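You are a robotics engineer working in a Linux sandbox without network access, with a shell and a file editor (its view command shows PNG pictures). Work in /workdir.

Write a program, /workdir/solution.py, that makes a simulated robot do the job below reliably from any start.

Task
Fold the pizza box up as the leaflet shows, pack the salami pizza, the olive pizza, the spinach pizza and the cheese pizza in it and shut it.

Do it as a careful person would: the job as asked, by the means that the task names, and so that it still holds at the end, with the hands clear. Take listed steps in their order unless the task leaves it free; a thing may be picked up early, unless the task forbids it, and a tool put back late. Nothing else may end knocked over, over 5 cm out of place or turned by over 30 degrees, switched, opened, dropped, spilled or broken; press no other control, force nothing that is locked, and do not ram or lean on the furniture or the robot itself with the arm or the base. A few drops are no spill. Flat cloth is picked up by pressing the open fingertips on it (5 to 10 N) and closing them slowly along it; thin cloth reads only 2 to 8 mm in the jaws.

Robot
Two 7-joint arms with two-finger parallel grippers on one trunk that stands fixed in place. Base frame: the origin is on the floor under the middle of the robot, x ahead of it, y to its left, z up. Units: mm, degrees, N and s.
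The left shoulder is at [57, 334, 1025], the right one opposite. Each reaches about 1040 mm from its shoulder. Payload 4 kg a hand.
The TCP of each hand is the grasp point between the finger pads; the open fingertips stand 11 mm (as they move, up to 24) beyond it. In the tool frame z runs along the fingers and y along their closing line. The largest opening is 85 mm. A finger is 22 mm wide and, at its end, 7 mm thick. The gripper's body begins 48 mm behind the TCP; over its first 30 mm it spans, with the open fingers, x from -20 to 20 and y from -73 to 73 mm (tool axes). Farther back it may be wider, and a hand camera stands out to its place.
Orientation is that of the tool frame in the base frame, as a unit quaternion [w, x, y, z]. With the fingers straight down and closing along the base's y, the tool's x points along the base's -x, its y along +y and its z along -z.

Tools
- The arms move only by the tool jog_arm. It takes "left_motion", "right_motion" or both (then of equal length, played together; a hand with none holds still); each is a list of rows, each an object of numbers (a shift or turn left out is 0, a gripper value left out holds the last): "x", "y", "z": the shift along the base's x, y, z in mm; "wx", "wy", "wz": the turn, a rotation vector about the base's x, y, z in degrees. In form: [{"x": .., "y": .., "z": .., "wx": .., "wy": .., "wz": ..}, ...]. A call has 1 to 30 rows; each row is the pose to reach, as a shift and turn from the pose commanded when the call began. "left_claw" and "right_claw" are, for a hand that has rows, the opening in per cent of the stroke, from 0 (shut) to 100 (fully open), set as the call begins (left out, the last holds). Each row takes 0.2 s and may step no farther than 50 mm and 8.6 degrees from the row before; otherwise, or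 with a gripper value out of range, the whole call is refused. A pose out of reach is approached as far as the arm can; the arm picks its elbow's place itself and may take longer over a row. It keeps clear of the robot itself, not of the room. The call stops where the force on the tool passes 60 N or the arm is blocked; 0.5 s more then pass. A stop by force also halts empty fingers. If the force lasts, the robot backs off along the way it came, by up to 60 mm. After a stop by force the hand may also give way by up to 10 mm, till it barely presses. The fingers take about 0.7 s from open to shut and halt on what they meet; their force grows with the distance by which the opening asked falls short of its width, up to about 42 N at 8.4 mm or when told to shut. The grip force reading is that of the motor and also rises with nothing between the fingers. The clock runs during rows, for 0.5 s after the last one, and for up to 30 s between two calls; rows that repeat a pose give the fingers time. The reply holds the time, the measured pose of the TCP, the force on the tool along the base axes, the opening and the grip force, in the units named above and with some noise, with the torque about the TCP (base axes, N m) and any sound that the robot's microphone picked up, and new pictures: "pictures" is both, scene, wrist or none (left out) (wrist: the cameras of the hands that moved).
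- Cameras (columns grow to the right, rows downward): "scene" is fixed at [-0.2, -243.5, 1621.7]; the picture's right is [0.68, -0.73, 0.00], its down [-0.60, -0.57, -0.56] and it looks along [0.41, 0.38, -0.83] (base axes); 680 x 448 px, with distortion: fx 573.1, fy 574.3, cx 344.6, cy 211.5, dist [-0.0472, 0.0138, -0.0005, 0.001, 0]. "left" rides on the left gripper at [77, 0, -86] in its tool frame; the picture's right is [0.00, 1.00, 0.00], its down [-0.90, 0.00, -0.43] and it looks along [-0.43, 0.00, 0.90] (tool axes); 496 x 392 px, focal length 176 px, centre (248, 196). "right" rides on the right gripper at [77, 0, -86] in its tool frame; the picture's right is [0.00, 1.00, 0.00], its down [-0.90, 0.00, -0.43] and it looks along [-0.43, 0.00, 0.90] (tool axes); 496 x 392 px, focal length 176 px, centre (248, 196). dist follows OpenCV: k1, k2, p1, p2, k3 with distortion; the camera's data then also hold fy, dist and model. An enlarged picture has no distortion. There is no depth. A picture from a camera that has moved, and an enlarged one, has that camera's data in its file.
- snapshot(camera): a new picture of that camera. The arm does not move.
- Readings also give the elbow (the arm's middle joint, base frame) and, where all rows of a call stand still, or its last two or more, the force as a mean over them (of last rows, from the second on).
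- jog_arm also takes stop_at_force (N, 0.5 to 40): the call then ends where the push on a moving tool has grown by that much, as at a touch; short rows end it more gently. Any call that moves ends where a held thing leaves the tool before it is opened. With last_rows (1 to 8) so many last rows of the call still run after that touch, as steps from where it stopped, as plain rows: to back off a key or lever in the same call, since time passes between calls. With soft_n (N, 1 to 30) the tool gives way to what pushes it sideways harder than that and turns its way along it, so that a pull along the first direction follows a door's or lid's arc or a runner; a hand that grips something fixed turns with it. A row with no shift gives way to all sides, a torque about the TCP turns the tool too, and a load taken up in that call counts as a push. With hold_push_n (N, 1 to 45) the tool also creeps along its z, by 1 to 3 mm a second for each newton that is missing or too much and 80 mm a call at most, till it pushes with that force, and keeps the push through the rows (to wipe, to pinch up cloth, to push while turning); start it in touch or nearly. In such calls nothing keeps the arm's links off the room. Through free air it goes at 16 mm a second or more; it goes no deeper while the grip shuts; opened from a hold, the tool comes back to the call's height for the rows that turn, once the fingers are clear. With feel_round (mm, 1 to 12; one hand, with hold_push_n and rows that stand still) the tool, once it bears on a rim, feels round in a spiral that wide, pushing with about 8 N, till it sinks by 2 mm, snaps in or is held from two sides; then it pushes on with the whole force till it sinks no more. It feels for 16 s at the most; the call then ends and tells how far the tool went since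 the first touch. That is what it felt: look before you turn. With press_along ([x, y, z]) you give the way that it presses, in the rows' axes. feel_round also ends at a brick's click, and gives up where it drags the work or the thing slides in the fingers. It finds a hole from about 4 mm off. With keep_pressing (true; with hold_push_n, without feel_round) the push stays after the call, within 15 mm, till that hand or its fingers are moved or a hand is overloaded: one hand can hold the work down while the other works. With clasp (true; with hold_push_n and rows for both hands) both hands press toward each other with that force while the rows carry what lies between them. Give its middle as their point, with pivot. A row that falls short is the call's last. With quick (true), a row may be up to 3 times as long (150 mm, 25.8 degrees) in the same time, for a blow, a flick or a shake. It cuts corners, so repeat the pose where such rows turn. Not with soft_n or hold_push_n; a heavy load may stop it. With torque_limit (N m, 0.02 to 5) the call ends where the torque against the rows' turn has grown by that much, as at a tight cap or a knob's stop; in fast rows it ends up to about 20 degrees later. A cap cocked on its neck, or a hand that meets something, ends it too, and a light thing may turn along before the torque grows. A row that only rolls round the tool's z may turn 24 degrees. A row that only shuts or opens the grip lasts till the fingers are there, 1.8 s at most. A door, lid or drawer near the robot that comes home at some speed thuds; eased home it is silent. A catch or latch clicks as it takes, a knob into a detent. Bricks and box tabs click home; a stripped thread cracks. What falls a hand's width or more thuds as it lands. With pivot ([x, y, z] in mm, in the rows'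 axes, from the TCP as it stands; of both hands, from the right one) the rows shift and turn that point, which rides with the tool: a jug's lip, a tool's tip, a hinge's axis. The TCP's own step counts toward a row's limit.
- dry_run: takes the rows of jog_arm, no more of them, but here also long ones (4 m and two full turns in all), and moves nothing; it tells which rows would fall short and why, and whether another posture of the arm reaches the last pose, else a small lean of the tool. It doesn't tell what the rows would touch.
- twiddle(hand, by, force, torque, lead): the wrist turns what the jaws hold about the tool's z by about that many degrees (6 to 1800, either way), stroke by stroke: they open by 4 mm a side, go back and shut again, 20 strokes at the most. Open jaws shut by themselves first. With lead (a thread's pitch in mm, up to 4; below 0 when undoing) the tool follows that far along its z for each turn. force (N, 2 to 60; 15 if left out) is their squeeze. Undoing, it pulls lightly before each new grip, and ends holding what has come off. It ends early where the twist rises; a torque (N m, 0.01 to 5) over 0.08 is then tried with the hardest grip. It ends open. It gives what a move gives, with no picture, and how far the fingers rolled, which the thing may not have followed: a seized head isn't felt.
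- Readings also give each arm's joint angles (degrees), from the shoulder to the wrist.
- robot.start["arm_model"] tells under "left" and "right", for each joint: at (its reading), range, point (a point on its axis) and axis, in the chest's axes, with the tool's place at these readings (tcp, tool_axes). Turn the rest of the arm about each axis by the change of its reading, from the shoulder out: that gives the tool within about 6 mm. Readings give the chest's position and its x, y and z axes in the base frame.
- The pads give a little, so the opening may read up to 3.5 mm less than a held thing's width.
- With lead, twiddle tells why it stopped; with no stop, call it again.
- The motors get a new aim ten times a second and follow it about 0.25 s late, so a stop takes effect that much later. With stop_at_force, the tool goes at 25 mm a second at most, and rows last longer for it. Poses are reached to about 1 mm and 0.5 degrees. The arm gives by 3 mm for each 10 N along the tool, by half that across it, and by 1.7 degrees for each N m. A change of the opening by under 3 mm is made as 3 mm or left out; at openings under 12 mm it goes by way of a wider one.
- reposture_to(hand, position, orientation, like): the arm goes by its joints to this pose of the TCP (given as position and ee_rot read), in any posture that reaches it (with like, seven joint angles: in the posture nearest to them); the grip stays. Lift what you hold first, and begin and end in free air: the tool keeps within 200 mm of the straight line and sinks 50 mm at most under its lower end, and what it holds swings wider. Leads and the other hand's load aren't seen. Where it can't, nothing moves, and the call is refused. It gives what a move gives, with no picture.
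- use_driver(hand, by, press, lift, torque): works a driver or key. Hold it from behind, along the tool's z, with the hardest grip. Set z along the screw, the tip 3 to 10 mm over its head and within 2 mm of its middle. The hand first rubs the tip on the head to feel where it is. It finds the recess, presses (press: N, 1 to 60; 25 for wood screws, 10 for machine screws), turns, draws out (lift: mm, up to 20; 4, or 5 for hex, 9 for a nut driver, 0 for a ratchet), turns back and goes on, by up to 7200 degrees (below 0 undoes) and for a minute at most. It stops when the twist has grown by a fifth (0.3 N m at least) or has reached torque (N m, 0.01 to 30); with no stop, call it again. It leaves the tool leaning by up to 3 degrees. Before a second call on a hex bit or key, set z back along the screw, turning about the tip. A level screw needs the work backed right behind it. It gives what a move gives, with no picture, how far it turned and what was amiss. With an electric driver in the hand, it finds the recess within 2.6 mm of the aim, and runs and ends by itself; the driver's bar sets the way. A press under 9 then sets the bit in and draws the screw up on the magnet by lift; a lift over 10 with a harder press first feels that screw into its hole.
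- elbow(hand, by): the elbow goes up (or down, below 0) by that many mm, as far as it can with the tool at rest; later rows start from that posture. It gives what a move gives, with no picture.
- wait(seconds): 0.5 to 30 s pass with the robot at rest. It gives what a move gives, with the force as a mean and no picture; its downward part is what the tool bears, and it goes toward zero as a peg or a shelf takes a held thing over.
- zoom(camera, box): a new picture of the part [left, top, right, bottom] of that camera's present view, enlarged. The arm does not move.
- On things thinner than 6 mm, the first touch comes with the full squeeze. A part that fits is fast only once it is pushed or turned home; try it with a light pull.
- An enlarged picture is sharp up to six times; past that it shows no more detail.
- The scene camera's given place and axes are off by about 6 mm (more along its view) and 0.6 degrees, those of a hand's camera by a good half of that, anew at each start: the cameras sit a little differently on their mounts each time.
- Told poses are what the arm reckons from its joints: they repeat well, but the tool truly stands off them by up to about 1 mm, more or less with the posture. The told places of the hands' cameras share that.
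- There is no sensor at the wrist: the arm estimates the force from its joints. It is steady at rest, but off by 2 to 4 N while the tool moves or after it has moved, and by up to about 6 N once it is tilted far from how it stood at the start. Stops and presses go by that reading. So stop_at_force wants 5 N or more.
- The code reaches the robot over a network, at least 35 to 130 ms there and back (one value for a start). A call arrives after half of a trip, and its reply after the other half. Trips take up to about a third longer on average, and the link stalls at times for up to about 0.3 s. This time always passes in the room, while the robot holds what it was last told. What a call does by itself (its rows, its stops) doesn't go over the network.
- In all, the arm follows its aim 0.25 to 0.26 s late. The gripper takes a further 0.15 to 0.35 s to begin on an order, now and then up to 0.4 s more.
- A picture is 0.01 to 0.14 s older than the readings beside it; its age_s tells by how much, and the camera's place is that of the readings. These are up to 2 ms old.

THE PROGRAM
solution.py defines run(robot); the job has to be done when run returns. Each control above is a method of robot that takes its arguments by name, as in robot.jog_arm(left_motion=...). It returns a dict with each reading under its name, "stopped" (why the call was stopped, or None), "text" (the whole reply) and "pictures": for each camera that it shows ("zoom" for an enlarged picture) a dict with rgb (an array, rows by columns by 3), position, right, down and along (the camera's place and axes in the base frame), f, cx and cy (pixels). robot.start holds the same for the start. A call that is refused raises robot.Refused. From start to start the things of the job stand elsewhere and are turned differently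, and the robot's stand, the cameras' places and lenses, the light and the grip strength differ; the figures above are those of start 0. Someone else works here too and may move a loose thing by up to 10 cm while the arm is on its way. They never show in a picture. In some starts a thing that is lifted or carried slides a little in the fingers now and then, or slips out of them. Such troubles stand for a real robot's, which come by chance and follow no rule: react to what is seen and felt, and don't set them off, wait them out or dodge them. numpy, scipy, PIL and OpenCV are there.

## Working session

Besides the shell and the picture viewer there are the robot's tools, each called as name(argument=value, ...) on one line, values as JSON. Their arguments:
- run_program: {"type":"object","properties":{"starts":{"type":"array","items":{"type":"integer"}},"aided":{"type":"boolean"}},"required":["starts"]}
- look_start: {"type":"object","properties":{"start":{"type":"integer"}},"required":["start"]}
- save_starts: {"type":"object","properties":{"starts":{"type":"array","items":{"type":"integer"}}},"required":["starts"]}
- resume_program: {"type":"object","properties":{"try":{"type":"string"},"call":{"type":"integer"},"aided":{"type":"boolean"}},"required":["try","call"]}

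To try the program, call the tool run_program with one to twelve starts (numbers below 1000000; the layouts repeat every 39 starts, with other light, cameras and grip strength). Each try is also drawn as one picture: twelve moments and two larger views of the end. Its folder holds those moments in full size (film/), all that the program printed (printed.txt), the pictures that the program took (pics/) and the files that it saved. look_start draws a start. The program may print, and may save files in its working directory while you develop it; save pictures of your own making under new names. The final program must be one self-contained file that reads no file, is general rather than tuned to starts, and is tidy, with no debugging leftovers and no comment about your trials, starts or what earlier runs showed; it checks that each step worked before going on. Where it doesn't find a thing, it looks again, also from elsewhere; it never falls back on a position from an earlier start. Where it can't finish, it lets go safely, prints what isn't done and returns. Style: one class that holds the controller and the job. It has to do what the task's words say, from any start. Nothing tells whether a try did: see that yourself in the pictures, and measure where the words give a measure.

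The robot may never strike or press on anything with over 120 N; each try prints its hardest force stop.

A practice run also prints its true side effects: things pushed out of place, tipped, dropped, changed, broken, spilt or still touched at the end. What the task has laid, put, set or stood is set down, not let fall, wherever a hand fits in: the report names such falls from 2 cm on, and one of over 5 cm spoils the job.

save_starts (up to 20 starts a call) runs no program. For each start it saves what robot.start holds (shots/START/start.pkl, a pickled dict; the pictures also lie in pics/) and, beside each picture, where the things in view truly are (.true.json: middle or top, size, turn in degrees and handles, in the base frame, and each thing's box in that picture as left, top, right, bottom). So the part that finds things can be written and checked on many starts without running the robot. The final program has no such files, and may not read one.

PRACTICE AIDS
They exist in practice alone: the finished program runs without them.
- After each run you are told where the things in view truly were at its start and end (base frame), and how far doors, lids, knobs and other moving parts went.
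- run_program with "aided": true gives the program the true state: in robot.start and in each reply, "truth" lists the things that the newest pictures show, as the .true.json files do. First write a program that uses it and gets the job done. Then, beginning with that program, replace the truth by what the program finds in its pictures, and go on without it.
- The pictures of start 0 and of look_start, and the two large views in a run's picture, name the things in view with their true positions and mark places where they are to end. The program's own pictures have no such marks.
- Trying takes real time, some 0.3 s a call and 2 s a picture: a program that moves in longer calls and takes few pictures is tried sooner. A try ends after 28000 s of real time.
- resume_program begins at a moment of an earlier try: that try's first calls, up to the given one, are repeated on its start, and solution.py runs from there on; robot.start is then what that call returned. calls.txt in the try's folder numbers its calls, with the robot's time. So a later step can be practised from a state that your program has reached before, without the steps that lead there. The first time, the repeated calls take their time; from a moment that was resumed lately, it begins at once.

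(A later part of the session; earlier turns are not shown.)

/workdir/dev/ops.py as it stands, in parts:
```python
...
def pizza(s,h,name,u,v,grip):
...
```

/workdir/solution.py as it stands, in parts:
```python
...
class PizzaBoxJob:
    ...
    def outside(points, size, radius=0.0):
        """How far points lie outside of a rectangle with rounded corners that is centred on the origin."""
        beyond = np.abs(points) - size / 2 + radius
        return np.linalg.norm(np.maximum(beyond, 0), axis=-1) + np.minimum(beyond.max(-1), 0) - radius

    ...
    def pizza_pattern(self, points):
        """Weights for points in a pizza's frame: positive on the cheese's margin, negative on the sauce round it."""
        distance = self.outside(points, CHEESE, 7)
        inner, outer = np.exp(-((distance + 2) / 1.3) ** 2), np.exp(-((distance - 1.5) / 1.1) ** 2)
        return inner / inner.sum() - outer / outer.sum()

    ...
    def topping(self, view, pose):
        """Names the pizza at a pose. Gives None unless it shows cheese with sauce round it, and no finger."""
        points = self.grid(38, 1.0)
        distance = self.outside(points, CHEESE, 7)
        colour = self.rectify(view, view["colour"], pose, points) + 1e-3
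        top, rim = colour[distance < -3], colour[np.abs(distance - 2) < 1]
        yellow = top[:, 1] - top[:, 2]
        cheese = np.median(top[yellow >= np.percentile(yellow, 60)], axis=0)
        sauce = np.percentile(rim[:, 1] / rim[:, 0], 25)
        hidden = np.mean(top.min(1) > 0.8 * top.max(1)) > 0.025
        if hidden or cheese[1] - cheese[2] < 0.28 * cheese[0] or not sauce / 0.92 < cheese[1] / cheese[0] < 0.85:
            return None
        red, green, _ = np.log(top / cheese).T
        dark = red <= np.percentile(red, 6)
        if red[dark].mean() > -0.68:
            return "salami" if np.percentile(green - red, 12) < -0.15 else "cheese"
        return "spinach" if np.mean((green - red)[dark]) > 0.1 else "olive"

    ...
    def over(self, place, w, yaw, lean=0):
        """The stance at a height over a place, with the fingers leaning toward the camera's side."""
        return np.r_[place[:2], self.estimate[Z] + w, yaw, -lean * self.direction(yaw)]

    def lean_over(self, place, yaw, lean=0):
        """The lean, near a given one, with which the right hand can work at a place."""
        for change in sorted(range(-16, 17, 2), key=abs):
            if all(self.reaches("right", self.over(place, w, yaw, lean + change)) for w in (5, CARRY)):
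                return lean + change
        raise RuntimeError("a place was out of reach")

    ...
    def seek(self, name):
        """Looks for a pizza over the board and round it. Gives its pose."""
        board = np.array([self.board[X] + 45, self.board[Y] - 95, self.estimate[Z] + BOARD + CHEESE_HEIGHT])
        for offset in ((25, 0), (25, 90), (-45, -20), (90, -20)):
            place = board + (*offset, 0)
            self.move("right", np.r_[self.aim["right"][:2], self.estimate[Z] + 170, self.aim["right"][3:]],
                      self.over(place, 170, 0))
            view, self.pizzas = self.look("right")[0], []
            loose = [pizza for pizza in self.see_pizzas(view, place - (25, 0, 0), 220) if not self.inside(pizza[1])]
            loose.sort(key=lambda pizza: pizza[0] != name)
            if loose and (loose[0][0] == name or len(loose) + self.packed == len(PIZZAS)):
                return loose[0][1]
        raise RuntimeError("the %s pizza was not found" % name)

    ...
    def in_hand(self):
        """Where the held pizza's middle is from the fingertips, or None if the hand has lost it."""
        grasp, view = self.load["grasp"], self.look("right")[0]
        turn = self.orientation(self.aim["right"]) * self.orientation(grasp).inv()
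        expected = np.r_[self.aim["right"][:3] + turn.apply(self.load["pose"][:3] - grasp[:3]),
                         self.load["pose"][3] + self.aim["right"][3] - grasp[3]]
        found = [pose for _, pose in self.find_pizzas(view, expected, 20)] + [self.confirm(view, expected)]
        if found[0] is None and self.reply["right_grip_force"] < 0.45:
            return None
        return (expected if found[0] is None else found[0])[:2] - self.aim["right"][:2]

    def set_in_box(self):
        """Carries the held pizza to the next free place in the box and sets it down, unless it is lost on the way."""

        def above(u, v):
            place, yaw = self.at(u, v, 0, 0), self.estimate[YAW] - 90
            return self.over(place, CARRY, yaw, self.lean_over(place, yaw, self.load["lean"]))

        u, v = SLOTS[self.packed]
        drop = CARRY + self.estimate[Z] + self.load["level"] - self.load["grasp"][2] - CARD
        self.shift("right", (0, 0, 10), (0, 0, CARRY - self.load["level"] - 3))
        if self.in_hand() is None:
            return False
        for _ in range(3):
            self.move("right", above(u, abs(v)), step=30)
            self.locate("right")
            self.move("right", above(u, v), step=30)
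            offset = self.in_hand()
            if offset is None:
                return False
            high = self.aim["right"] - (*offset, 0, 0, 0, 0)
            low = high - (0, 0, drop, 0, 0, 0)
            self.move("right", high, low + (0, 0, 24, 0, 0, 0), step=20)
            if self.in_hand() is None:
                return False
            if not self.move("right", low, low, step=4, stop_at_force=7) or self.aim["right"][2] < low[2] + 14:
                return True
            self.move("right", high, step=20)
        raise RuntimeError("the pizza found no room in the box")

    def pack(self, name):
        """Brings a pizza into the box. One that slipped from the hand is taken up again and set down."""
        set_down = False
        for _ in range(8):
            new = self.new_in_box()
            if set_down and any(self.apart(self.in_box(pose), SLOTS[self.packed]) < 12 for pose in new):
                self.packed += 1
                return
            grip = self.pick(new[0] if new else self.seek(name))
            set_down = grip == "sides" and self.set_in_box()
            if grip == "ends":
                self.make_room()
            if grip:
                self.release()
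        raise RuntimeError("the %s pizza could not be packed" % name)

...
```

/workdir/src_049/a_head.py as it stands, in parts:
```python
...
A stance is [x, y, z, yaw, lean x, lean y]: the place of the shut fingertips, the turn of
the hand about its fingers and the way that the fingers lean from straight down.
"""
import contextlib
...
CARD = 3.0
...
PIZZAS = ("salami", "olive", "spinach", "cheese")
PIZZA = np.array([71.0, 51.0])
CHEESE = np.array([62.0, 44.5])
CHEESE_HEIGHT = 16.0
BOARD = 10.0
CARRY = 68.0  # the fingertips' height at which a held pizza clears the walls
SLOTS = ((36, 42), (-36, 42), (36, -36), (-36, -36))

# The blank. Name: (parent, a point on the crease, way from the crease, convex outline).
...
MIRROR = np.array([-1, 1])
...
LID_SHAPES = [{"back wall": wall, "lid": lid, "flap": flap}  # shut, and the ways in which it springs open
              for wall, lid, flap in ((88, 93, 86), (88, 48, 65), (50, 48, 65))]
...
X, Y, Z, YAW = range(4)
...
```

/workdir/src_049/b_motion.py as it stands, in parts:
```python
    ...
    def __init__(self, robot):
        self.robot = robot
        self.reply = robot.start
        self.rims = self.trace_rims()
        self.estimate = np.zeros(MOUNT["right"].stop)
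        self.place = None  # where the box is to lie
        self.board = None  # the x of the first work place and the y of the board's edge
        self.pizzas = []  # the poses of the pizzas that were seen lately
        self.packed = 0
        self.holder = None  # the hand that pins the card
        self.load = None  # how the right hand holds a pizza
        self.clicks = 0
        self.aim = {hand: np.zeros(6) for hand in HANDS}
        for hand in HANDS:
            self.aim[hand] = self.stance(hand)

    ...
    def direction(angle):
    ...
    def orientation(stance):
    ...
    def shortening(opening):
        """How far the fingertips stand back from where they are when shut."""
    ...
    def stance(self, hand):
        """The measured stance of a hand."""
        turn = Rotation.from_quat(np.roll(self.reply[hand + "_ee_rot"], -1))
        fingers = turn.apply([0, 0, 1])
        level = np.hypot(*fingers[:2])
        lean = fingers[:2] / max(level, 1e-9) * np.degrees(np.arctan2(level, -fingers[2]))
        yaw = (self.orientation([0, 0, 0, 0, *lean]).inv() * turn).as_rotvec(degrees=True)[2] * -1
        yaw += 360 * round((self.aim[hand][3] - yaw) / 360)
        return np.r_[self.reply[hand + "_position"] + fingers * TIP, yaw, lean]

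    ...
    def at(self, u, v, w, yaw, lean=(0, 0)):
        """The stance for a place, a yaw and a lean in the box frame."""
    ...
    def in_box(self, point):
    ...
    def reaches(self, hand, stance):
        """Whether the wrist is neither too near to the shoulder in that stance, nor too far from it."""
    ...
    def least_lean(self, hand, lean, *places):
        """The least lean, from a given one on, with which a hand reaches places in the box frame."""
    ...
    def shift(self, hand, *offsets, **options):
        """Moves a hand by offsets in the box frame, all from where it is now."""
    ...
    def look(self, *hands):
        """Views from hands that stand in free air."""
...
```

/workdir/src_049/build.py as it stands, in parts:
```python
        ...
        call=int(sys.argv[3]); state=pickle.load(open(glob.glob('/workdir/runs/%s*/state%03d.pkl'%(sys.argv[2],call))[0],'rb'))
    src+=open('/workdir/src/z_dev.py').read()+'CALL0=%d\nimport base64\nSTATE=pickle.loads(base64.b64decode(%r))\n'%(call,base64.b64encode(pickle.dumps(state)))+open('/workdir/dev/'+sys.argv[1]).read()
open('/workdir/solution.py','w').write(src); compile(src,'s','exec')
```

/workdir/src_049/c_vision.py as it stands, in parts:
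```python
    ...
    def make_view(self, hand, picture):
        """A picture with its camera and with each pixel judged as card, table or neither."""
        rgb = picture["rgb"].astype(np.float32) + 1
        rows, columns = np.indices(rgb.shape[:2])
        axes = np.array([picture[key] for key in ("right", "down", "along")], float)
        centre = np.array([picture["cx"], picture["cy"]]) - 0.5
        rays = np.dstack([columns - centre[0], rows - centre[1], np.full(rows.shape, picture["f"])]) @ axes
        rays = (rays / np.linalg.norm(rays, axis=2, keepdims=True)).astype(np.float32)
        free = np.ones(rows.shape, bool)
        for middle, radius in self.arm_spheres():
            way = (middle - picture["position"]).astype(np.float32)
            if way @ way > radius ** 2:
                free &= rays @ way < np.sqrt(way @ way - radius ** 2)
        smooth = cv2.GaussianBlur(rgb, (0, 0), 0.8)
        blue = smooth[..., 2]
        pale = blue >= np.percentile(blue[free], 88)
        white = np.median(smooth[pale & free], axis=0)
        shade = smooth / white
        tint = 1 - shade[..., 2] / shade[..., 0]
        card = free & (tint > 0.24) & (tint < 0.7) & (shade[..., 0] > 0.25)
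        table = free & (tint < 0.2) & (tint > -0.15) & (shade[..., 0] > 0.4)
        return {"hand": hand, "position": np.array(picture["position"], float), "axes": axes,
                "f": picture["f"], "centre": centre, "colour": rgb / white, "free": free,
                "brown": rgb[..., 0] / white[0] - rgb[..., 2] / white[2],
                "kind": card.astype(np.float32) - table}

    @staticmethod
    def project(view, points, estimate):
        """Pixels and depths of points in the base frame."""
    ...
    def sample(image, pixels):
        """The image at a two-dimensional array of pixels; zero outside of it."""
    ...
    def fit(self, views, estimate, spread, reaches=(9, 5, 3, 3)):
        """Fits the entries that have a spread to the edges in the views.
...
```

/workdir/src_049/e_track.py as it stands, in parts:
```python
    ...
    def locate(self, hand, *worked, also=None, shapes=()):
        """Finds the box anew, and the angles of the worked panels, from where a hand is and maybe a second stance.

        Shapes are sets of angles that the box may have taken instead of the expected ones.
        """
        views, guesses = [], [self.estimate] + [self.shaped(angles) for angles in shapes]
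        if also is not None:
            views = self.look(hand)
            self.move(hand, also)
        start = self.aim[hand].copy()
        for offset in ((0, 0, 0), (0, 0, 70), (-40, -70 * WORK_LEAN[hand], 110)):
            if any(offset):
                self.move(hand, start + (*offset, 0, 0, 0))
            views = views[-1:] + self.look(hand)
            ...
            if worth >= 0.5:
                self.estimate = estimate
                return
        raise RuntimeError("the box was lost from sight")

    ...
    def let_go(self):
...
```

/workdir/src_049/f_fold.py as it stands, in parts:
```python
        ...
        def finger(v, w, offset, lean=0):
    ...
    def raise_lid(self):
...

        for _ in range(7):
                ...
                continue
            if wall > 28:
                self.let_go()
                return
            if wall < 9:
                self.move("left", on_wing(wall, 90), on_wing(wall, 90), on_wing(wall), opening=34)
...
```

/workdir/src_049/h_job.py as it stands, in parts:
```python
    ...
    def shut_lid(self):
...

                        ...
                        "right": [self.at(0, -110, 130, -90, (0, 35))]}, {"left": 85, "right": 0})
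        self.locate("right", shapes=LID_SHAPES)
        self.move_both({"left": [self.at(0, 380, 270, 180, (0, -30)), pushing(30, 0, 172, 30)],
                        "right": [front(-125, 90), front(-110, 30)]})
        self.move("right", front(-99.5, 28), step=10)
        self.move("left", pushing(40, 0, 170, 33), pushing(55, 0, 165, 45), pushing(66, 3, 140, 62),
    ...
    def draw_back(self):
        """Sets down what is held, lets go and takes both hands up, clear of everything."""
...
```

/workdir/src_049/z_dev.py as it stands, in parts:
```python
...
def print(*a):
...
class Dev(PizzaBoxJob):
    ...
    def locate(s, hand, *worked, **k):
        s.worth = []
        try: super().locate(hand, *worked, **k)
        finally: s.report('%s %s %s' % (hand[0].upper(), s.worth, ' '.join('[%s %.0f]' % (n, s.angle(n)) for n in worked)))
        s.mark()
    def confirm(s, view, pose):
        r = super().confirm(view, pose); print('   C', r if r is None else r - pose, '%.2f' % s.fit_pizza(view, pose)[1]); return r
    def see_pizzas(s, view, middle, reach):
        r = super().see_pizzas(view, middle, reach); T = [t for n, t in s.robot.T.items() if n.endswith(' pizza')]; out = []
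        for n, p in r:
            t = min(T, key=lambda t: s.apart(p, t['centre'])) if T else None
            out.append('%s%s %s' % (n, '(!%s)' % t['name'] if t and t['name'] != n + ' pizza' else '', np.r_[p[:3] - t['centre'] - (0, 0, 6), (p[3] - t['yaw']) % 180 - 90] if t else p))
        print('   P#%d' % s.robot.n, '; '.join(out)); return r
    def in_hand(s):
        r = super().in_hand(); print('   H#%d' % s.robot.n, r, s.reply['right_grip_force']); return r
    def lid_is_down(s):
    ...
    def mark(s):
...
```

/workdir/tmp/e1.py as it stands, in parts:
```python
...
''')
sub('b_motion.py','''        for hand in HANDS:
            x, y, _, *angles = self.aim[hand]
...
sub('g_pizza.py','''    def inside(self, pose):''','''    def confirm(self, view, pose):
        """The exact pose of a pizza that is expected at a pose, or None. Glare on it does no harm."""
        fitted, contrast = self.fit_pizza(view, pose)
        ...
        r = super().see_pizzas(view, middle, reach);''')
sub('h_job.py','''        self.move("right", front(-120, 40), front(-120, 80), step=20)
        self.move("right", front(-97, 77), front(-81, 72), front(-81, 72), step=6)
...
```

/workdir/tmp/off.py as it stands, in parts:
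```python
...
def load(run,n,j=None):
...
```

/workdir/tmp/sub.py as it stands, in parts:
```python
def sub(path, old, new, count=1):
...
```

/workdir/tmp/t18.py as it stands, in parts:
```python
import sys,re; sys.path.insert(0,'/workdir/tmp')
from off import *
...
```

```bash
cd /workdir && cat > src/g_pizza.py <<'E'

    # ---------------------------------------------------------------- seeing the pizzas

    @staticmethod
    def outside(points, size, radius=0.0):
        """How far points lie outside of a rectangle with rounded corners that is centred on the origin."""
        beyond = np.abs(points) - size / 2 + radius
        return np.linalg.norm(np.maximum(beyond, 0), axis=-1) + np.minimum(beyond.max(-1), 0) - radius

    @staticmethod
    def apart(one, other):
        return np.hypot(*np.subtract(one[:2], other[:2]))

    @staticmethod
    def grid(reach, step):
        steps = np.arange(-reach, reach + step / 2, step)
        return np.stack(np.meshgrid(steps, steps, indexing="ij"), -1)

    def axes(self, yaw):
        cos, sin = self.direction(yaw)
        return np.array([[cos, sin], [-sin, cos]])

    def rectify(self, view, image, pose, points):
        """An image's values at a grid of points in the plane of a pose."""
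        places = pose[:3] + points * MIRROR @ self.orientation(pose).as_matrix()[:, :2].T
        return self.sample(np.asarray(image, np.float32), self.project(view, places, self.estimate)[0])

    def pizza_pattern(self, points):
        """Weights for points in a pizza's frame: positive on the cheese's margin, negative on the sauce round it."""
        distance = self.outside(points, CHEESE, 7)
        inner, outer = np.exp(-((distance + 2) / 1.3) ** 2), np.exp(-((distance - 1.5) / 1.1) ** 2)
        return inner / inner.sum() - outer / outer.sum()

    def fit_pizza(self, views, *guesses):
        """Refines the best guess at a pizza's pose; height and tilt take two views. Gives it with its contrast."""
        points = self.grid(38, 1.0)
        points = points[np.abs(self.outside(points, CHEESE, 7) + 0.5) < 4.5][None]
        weights = self.pizza_pattern(points)

        def contrast(pose):
            return np.mean([np.sum(weights * self.rectify(view, view["yellow"], pose, points)) for view in views])

        pose = max(guesses, key=contrast)
        ray = pose[:3] - np.mean([view["position"] for view in views], axis=0)
        ways, best = np.diag([1.0, 1, 1, 1, 3, 3]), contrast(pose)
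        ways[Z, :3] = ray / ray[Z]
        ways = ways if len(views) > 1 else ways[[X, Y, YAW]]
        for step in (2, 2, 1, 1, 1, 0.5, 0.5, 0.25):
            for way in np.r_[ways, -ways] * step:
                while (found := contrast(pose + way)) > best:
                    pose, best = pose + way, found
        return pose, best

    def topping(self, view, pose):
        """Names the pizza at a pose. Gives None unless it shows cheese with sauce round it, and no finger."""
        points = self.grid(38, 1.0)
        distance = self.outside(points, CHEESE, 7)
        colour = self.rectify(view, view["colour"], pose, points) + 1e-3
        top, rim = colour[distance < -3], colour[np.abs(distance - 2) < 1]
        yellow = top[:, 1] - top[:, 2]
        cheese = np.median(top[yellow >= np.percentile(yellow, 60)], axis=0)
        sauce = np.percentile(rim[:, 1] / rim[:, 0], 25)
        hidden = np.mean(top.min(1) > 0.8 * top.max(1)) > 0.025
        if hidden or cheese[1] - cheese[2] < 0.28 * cheese[0] or not sauce / 0.92 < cheese[1] / cheese[0] < 0.85:
            return None
        red, green, _ = np.log(top / cheese).T
        dark = red <= np.percentile(red, 6)
        if red[dark].mean() > -0.68:
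            return "salami" if np.percentile(green - red, 12) < -0.15 else "cheese"
        return "spinach" if np.mean((green - red)[dark]) > 0.1 else "olive"

    def sightings(self, view, middle, reach, tilts):
        """The poses, level with a place and within reach of it, at which a view looks most like a pizza."""
        points = self.grid(reach + 40, 1.25)
        level = self.rectify(view, view["yellow"], np.r_[middle[:3], 0, 0, 0], points)
        turns = [(yaw, *tilt) for tilt in tilts for yaw in range(-90, 90, 6)]
        scores = np.array([
            cv2.filter2D(level, -1, self.pizza_pattern(self.grid(45, 1.25) / self.direction(tilt)[0] @ self.axes(yaw).T))
            for yaw, *tilt in turns])
        score = scores.max(0) * (np.abs(points).max(2) < reach)
        for _ in range(10):
            peak = np.unravel_index(np.argmax(score), score.shape)
            if score[peak] < 0.08:
                return
            score[np.linalg.norm(points - points[peak], axis=2) < 30] = 0
            yield np.r_[middle[:2] + points[peak], middle[Z], turns[np.argmax(scores[:, peak[0], peak[1]])]]

    def find_pizzas(self, views, middle, reach):
        """The names and poses of the pizzas near a place. One view shows only those that lie level with it."""
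        fits, found = [], []
        for view in views:
            for pose in self.sightings(view, middle, reach, TILTS if len(views) > 1 else TILTS[:1]):
                ray = (pose[:3] - view["position"]) / (pose[Z] - view["position"][Z])
                guesses = [np.r_[pose[:3] + ray * rise, pose[YAW], pose[4:] * share]
                           for rise in range(-9, 46, 3) for share in (1, -1, 0.5, -0.5)]
                fits.append(self.fit_pizza(views, *guesses if len(views) > 1 else [pose]))
        for pose, contrast in sorted(fits, key=lambda fit: -fit[1]):
            names = [name for view in views if (name := self.topping(view, pose))]
            if names and contrast > 0.12 and all(self.apart(pose, other) > 45 for _, other in found):
                found.append((names[0], pose))
        return found

    def confirm(self, view, pose):
        """The exact pose of a pizza that is expected at a pose, or None. Glare on it does no harm."""
        fitted, contrast = self.fit_pizza([view], pose)
        near = self.apart(fitted, pose) < 7 and abs(fitted[YAW] - pose[YAW]) < 8
        return fitted if near and contrast > 0.12 else None

    def note(self, poses):
        self.pizzas = [old for old in self.pizzas if all(self.apart(old, pose) > 45 for pose in poses)] + poses

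    def see_pizzas(self, place):
        """Looks at the pizzas round a place from two sides. Notes them, and gives their names and poses."""
        views = []
        self.shift("right", (0, 0, max(self.estimate[Z] + 150 - self.aim["right"][Z], 0)))
        for side in sorted((-45, 45), key=lambda side: abs(place[X] + side - self.aim["right"][X])):
            spot = np.add(place[:2], (side, -42))
            self.move("right", self.over(spot, 150, -90, self.lean_over(spot, -90, heights=[150])), opening=0)
            views += self.look("right")
        seen = self.find_pizzas(views, np.r_[place[:2], self.estimate[Z] + 22], 200)
        for _, pose in seen:
            level = pose[Z] - self.estimate[Z] - CHEESE_HEIGHT
            floor = min([CARD] if self.inside(pose) else [0, BOARD], key=lambda w: abs(w - level))
            if abs(level - floor) < 3.5 and np.hypot(*pose[4:]) < 8:
                pose[[Z, 4, 5]] = pose[Z] + floor - level, 0, 0
                self.spots += [pose] * (floor == BOARD)
        self.note([pose for _, pose in seen])
        return seen

    # ---------------------------------------------------------------- packing

    def over(self, place, w, yaw, lean=0):
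        """The stance at a height over a place, with the fingers leaning toward the camera's side."""
        return np.r_[place[:2], self.estimate[Z] + w, yaw, -lean * self.direction(yaw)]

    def lean_over(self, place, yaw, lean=0, heights=(5, CARRY)):
        """The lean, near a given one, with which the right hand can work at a place."""
        for change in sorted(range(-16, 17, 2), key=abs):
            if all(self.reaches("right", self.over(place, w, yaw, lean + change)) for w in heights):
                return lean + change
        raise RuntimeError("a place was out of reach")

    def inside(self, pose):
        return np.abs(self.in_box(pose)[:2]).max() < 88

    def slot(self, number):
        """The pose that a pizza is to have in the box."""
        return self.at(*SLOTS[number], CARD + CHEESE_HEIGHT, -90)

    def seek(self, name):
        """Looks for a pizza that is not yet packed: on the board, by the box, in it, and farther off."""
        board, loose, self.pizzas = np.add(self.board, (45, -95)), [], []
        for place in (board, self.at(0, -135, 0, 0), self.at(0, 0, 0, 0),
                      board + (-70, -40), board + (100, 0), board + (20, -110)):
            for found, pose in self.see_pizzas(place):
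                if all(np.linalg.norm((pose - self.slot(i))[:3] * (1, 1, 2)) > 20 for i in range(self.packed)):
                    if found == name:
                        return pose
                    loose.append(pose)
        if not loose or len(self.pizzas) < len(PIZZAS):
            raise RuntimeError("the %s pizza was not found" % name)
        return max(loose, key=lambda pose: pose[Z] + 20 * self.inside(pose))

    def finger_room(self, pose, endwise, own):
        """The gap to the walls and to all pizzas but the own when the fingers pass a pose's sides, or its ends."""
        pad = self.grid(0.5, 0.1).reshape(-1, 2) * (22, 8) + (0, PIZZA[1 - endwise] / 2 + 4)
        points = pose[:2] + np.r_[pad, -pad, [[0, 0]]] @ self.axes(pose[YAW] + 90 * endwise)
        walls = np.abs(self.outside((points - self.estimate[:2]) @ self.turn()[:2, :2], np.array([183, 186]))) - 7
        return min([walls.min()] + [self.outside((points - other[:2]) @ self.axes(other[YAW]).T, PIZZA).min()
                                    for other in self.pizzas if self.apart(own, other) > 30])

    def pick(self, pose, look):
        """Grips a pizza lightly, by its ends if its sides are hemmed in or aslant. Tells whether it did.

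        With look it gives up where a look from close by does not show things as they were.
        """
        slopes = np.abs(self.axes(pose[YAW]) @ pose[4:])
        rooms = [self.finger_room(pose, endwise, pose) for endwise in (0, 1)]
        endwise = int(slopes[1] > slopes[0] if slopes.max() > 14 else rooms[0] < min(rooms[1], 6))
        yaw = (pose[YAW] - 90 * endwise + 135) % 180 - 135
        lean, width = self.lean_over(pose, yaw), PIZZA[1 - endwise]
        top = pose[Z] - self.estimate[Z]
        for w in (max(CARRY, top + 40), top + 10):
            self.move("right", self.over(pose, w, yaw, lean), opening=width + np.clip(rooms[endwise], 6, 14))
            if look:
                view = self.look("right")[0]
                self.note([other for _, other in self.find_pizzas([view], pose, 110)])
                pose = self.confirm(view, pose)
                if pose is None or self.finger_room(pose, endwise, pose) < min(rooms[endwise], 6) - 3:
                    return False
        yaw += (pose[YAW] - 90 * endwise - yaw + 90) % 180 - 90
        middle = pose[:3] + self.orientation(pose).apply([0, 0, CHEESE_HEIGHT - THICKNESS / 2])
        w, floor = middle[Z] - self.estimate[Z], CARD if self.inside(pose) else BOARD
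        tips = max(w - 3.5, floor + 1.5 + THICKNESS * (w > floor + 14))
        grasp = self.over(middle, tips - self.shortening(width), yaw, lean)
        self.move("right", grasp + (0, 0, top + 10 - tips, 0, 0, 0))
        if self.move("right", grasp, step=4, stop_at_force=6) and self.aim["right"][Z] > grasp[Z] + 3:
            return False
        self.move("right", *[grasp] * 4, opening=width - 6)
        self.load = {"pose": pose, "grasp": grasp, "width": width, "lean": lean, "fit": not endwise and slopes.max() < 14,
                     "hang": grasp[Z] - middle[Z] + (THICKNESS + PIZZA @ np.sin(np.radians(slopes))) / 2}
        return True

    def release(self):
        width, self.load = self.load["width"], None
        self.move("right", *[self.aim["right"]] * 3, opening=width + 7)
        self.shift("right", (0, 0, 25), (0, 0, CARRY))

    def carrying(self, place, yaw):
        """The stance in which the held pizza clears the walls over a place."""
        return self.over(place, CARRY + self.load["hang"], yaw, self.lean_over(place, yaw, self.load["lean"]))

    def lift(self, yaw):
        """Lifts the held pizza and turns the hand over the place where it lay."""
        grasp = self.load["grasp"]
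        self.move("right", grasp + (0, 0, 10, 0, 0, 0), self.carrying(grasp, grasp[YAW]), self.carrying(grasp, yaw))

    def lower(self, floor):
        """Lowers the held pizza gently onto a level. Tells whether nothing was in its way."""
        low = self.aim["right"].copy()
        low[Z] = floor + self.load["hang"]
        return not self.move("right", low, low, step=4, stop_at_force=7) or self.aim["right"][Z] < low[Z] + 14

    def set_aside(self):
        """Lays the held pizza flat at a place where the fingers fit beside it."""
        pose, grasp = self.load["pose"], self.load["grasp"]
        places = [spot for spot in self.spots if self.apart(spot, pose) > 60]
        if not (places and pose[4:].any()):
            places += [pose + (*shift, 0, 0, 0, 0) for shift in self.grid(16, 4.0).reshape(-1, 2)]
        place = max(places, key=lambda place: min(self.finger_room(place, 0, pose), 12)
                    + min(self.finger_room(place, 1, pose), 6) - min(self.apart(place, pose) / 10, 3))
        yaw = (grasp[YAW] + place[YAW] - pose[YAW] + 135) % 180 - 135
        self.lift(yaw)
        self.move("right", self.carrying(place, yaw), self.carrying(place, yaw))
        if self.in_hand() is not None:
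            self.lower(place[Z] - CHEESE_HEIGHT)

    def in_hand(self):
        """Where the held pizza's middle is from the fingertips, or None if the hand has lost it."""
        pose, grasp, view = self.load["pose"], self.load["grasp"], self.look("right")[0]
        aim = self.aim["right"]
        turn = self.orientation(aim) * self.orientation(grasp).inv()
        expected = np.r_[aim[:3] + turn.apply(pose[:3] - grasp[:3]), pose[YAW] + aim[YAW] - grasp[YAW], 0, 0]
        found = [seen for _, seen in self.find_pizzas([view], expected, 20)] + [self.confirm(view, expected)]
        if found[0] is None and self.reply["right_grip_force"] < 0.45:
            return None
        return (expected if found[0] is None else found[0])[:2] - aim[:2]

    def set_in_box(self):
        """Carries the held pizza squarely over the front wall and sets it down. Tells whether it got there."""

        def above(v):
            return self.carrying(self.at(SLOTS[self.packed][0], v, 0, 0), self.estimate[YAW] - 90)

        v = SLOTS[self.packed][1]
        self.lift(self.estimate[YAW] - 90)
        if self.in_hand() is None:
            return False
        self.move("right", above(self.in_box(self.aim["right"])[1]), above(v))
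        for again in range(3):
            if again or v > 0 or self.confirm(self.look("right")[0], self.slot(self.packed - 2)) is None:
                self.move("right", above(abs(v)))
                self.locate("right")
                self.move("right", above(v))
            offset = self.in_hand()
            if offset is None:
                return False
            high = self.aim["right"] - (*offset, 0, 0, 0, 0)
            self.move("right", high, high - (0, 0, CARRY - CARD - 24, 0, 0, 0), step=20)
            if self.in_hand() is None:
                return False
            if self.lower(self.estimate[Z] + CARD):
                return True
            self.move("right", high, step=20)
        raise RuntimeError("the pizza found no room in the box")

    def in_slot(self):
        """Looks whether a pizza lies at the next place in the box."""
        self.move("right", self.at(0, 0, 150, -90, (0, self.least_lean("right", 0, (0, 0, 150)))), opening=0)
        view, slot = self.locate("right"), self.slot(self.packed)
        return self.confirm(view, slot) is not None or bool(self.find_pizzas([view], slot, 12))

    def pack(self, name):
        """Brings a pizza into the box. One that slipped from the hand is taken up again and set down."""
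        missed = None
        for _ in range(8):
            pose = self.seek(name)
            if not self.pick(pose, look=missed is None or self.apart(pose, missed) > 4):
                missed = pose
                continue
            missed = None
            set_down = self.set_in_box() if self.load["fit"] else self.set_aside()
            self.release()
            if set_down and self.in_slot():
                self.packed += 1
                return
        raise RuntimeError("the %s pizza could not be packed" % name)
E
cat > tmp/e2.py <<'E'
import sys; sys.path.insert(0,'/workdir/tmp')
from sub import sub
sub('a_head.py','''CHEESE_HEIGHT = 16.0
''','''CHEESE_HEIGHT = 16.0
THICKNESS = 19.0
''')
sub('a_head.py','''CARRY = 68.0  # the fingertips' height at which a held pizza clears the walls
SLOTS = ((36, 42), (-36, 42), (36, -36), (-36, -36))
''','''CARRY = 66.0  # the height at which a held pizza clears the walls
SLOTS = ((-36, 42), (36, 42), (-36, -36), (36, -36))
TILTS = ((0, 0), (0, 35), (0, 55), (40, 0))  # how a pizza may lean after a fall
''')
sub('a_head.py','''the hand about its fingers and the way that the fingers lean from straight down.
''','''the hand about its fingers and the way that the fingers lean from straight down. The pose
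of a pizza is the stance that points squarely at the middle of its cheese.
''')
sub('b_motion.py','''        self.packed = 0
''','''        self.spots = []  # the poses in which pizzas have lain on the board
        self.packed = 0
''')
sub('c_vision.py','''        return {"hand": hand, "position": np.array(picture["position"], float), "axes": axes,
                "f": picture["f"], "centre": centre, "colour": rgb / white, "free": free,
                "brown": rgb[..., 0] / white[0] - rgb[..., 2] / white[2],
                "kind": card.astype(np.float32) - table}
''','''        red, green, blue = np.moveaxis(rgb / white, 2, 0)
        return {"hand": hand, "position": np.array(picture["position"], float), "axes": axes,
                "f": picture["f"], "centre": centre, "colour": rgb / white, "free": free,
                "kind": card.astype(np.float32) - table, "brown": red - blue,
                "yellow": np.sqrt(np.clip(green - blue, 0.02, None)) * np.clip(2.5 * green / red - 0.6, 0.2, 1.3)}
''')
sub('e_track.py','''        Shapes are sets of angles that the box may have taken instead of the expected ones.
''','''        Shapes are sets of angles that the box may have taken instead of the expected ones. Gives the last view.
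''')
sub('e_track.py','''                self.estimate = estimate
                return
''','''                self.estimate = estimate
                return views[-1]
''')
sub('h_job.py','''        self.locate("right", shapes=LID_SHAPES)
        view, strip = self.look("right")[0], self.grid(1, 0.1)
        rim = self.estimate[:4] + (0, 0, 50, 0)
''','''        view = self.locate("right", shapes=LID_SHAPES)
        rim, strip = self.at(0, 0, 50, 0), self.grid(1, 0.1)
''')
sub('f_fold.py','''            if wall > 28:
                self.let_go()
''','''            if wall > 28:
                self.move("left", self.at(0, 330, 280, 270, (0, -15)))
                self.let_go()
''')
sub('z_dev.py','''        try: super().locate(hand, *worked, **k)
''','''        try: v = super().locate(hand, *worked, **k)
''')
sub('z_dev.py','''        s.mark()
    def confirm''','''        s.mark(); return v
    def confirm''')
sub('z_dev.py','s.fit_pizza(view, pose)[1]','s.fit_pizza([view], pose)[1]')
sub('z_dev.py','''    def see_pizzas(s, view, middle, reach):
        r = super().see_pizzas(view, middle, reach);''','''    def find_pizzas(s, views, middle, reach):
        r = super().find_pizzas(views, middle, reach)
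        if len(views) < 2: return r
       ''')
sub('z_dev.py',"(p[3] - t['yaw']) % 180 - 90] if t","(p[3] - t['yaw']) % 180 - 90, p[4:], t['tilt']] if t")
E
python3 tmp/e2.py; cat > dev/drop.py <<'E'
def script(j):
    j.spots=[]; j.move("left", j.at(0, 330, 280, 270, (0, -15)))
    move=j.move; todo=dict(DROPS)
    def sab(hand,*way,**k):
        import sys
        if sys._getframe(1).f_code.co_name=='set_in_box' and len(way)==2 and not k and j.packed in todo:
            v=todo.pop(j.packed); a,b=way; va,vb=j.in_box(a)[1],j.in_box(b)[1]
            if v=='other':
                o=min((p for p in j.pizzas if j.apart(p,j.load['pose'])>30),key=lambda p:j.apart(p,j.load['pose'])); m=np.r_[o[:2]+(8,-28),a[2:]]; move(hand,m,m)
            else:
                m=a+(b-a)*(v-va)/(vb-va); move(hand,a,m,m)
            print('DROP',v); move(hand,m,m,m,opening=62); return move(hand,b)
        return move(hand,*way,**k)
    j.move=sab
    for name in PIZZAS:
        print('STEP',j.robot.n,name)
        try: j.pack(name)
        except RuntimeError as e:
            print('Could not',e); j.draw_back(); j.packed+=1
E
(echo "DROPS={0:'other',1:-103,2:-82,3:-125}"; cat dev/drop.py) > dev/d1.py; python3 src/build.py d1.py 049_start0 356
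cat > tmp/t19.py <<'E'
import sys,re; sys.path.insert(0,'/workdir/tmp')
from off import *
for run,a,b in (('049_start36',386,389),('049_start36',413,408+2),('049_start0',362,365)):
    j,v1,rec=load(run,a); j2,v2,rec=load(run,b); t0=time.time()
    T={k:t for k,t in rec['T'].items() if k.endswith(' pizza')}
    for n,p in j.find_pizzas([v1,v2],np.r_[np.add(j.board,(45,-95)),762],200):
        t=min(T.values(),key=lambda t:j.apart(p,t['centre'])); print(run,n,t['name'],p[:3]-t['centre']-(0,0,6),p[3]-t['yaw'],p[4:],'%.2f'%j.fit_pizza([v1,v2],p)[1])
    print(time.time()-t0)
E
python3 tmp/t19.py
```

```text
049_start36 olive olive pizza [ 1.6  0.6 -2.2] 89.5 [ 4.5 -3.8] 0.26
049_start36 cheese cheese pizza [ 2.5  0.2 -1.2] 90.0 [ 0.8 -0.8] 0.19
5.335042476654053
049_start36 cheese cheese pizza [-0.5 -0.6  2.2] 90.0 [ 0.  -0.8] 0.16
049_start36 olive olive pizza [-0.5 -0.7  2.5] 90.0 [ 1.5 -3. ] 0.13
4.503802537918091
049_start0 olive olive pizza [-0.5  0.1  1. ] 90.0 [ 1.5 -3. ] 0.31
049_start0 salami salami pizza [-0.5 -0.5  0.5] 90.0 [1.5 3. ] 0.30
049_start0 spinach spinach pizza [ 0.3 -0.9  0. ] 90.75 [0.  3.8] 0.25
049_start0 cheese cheese pizza [-0.3  0.   0. ] 90.25 [ 0. -6.] 0.15
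5.233829021453857
```

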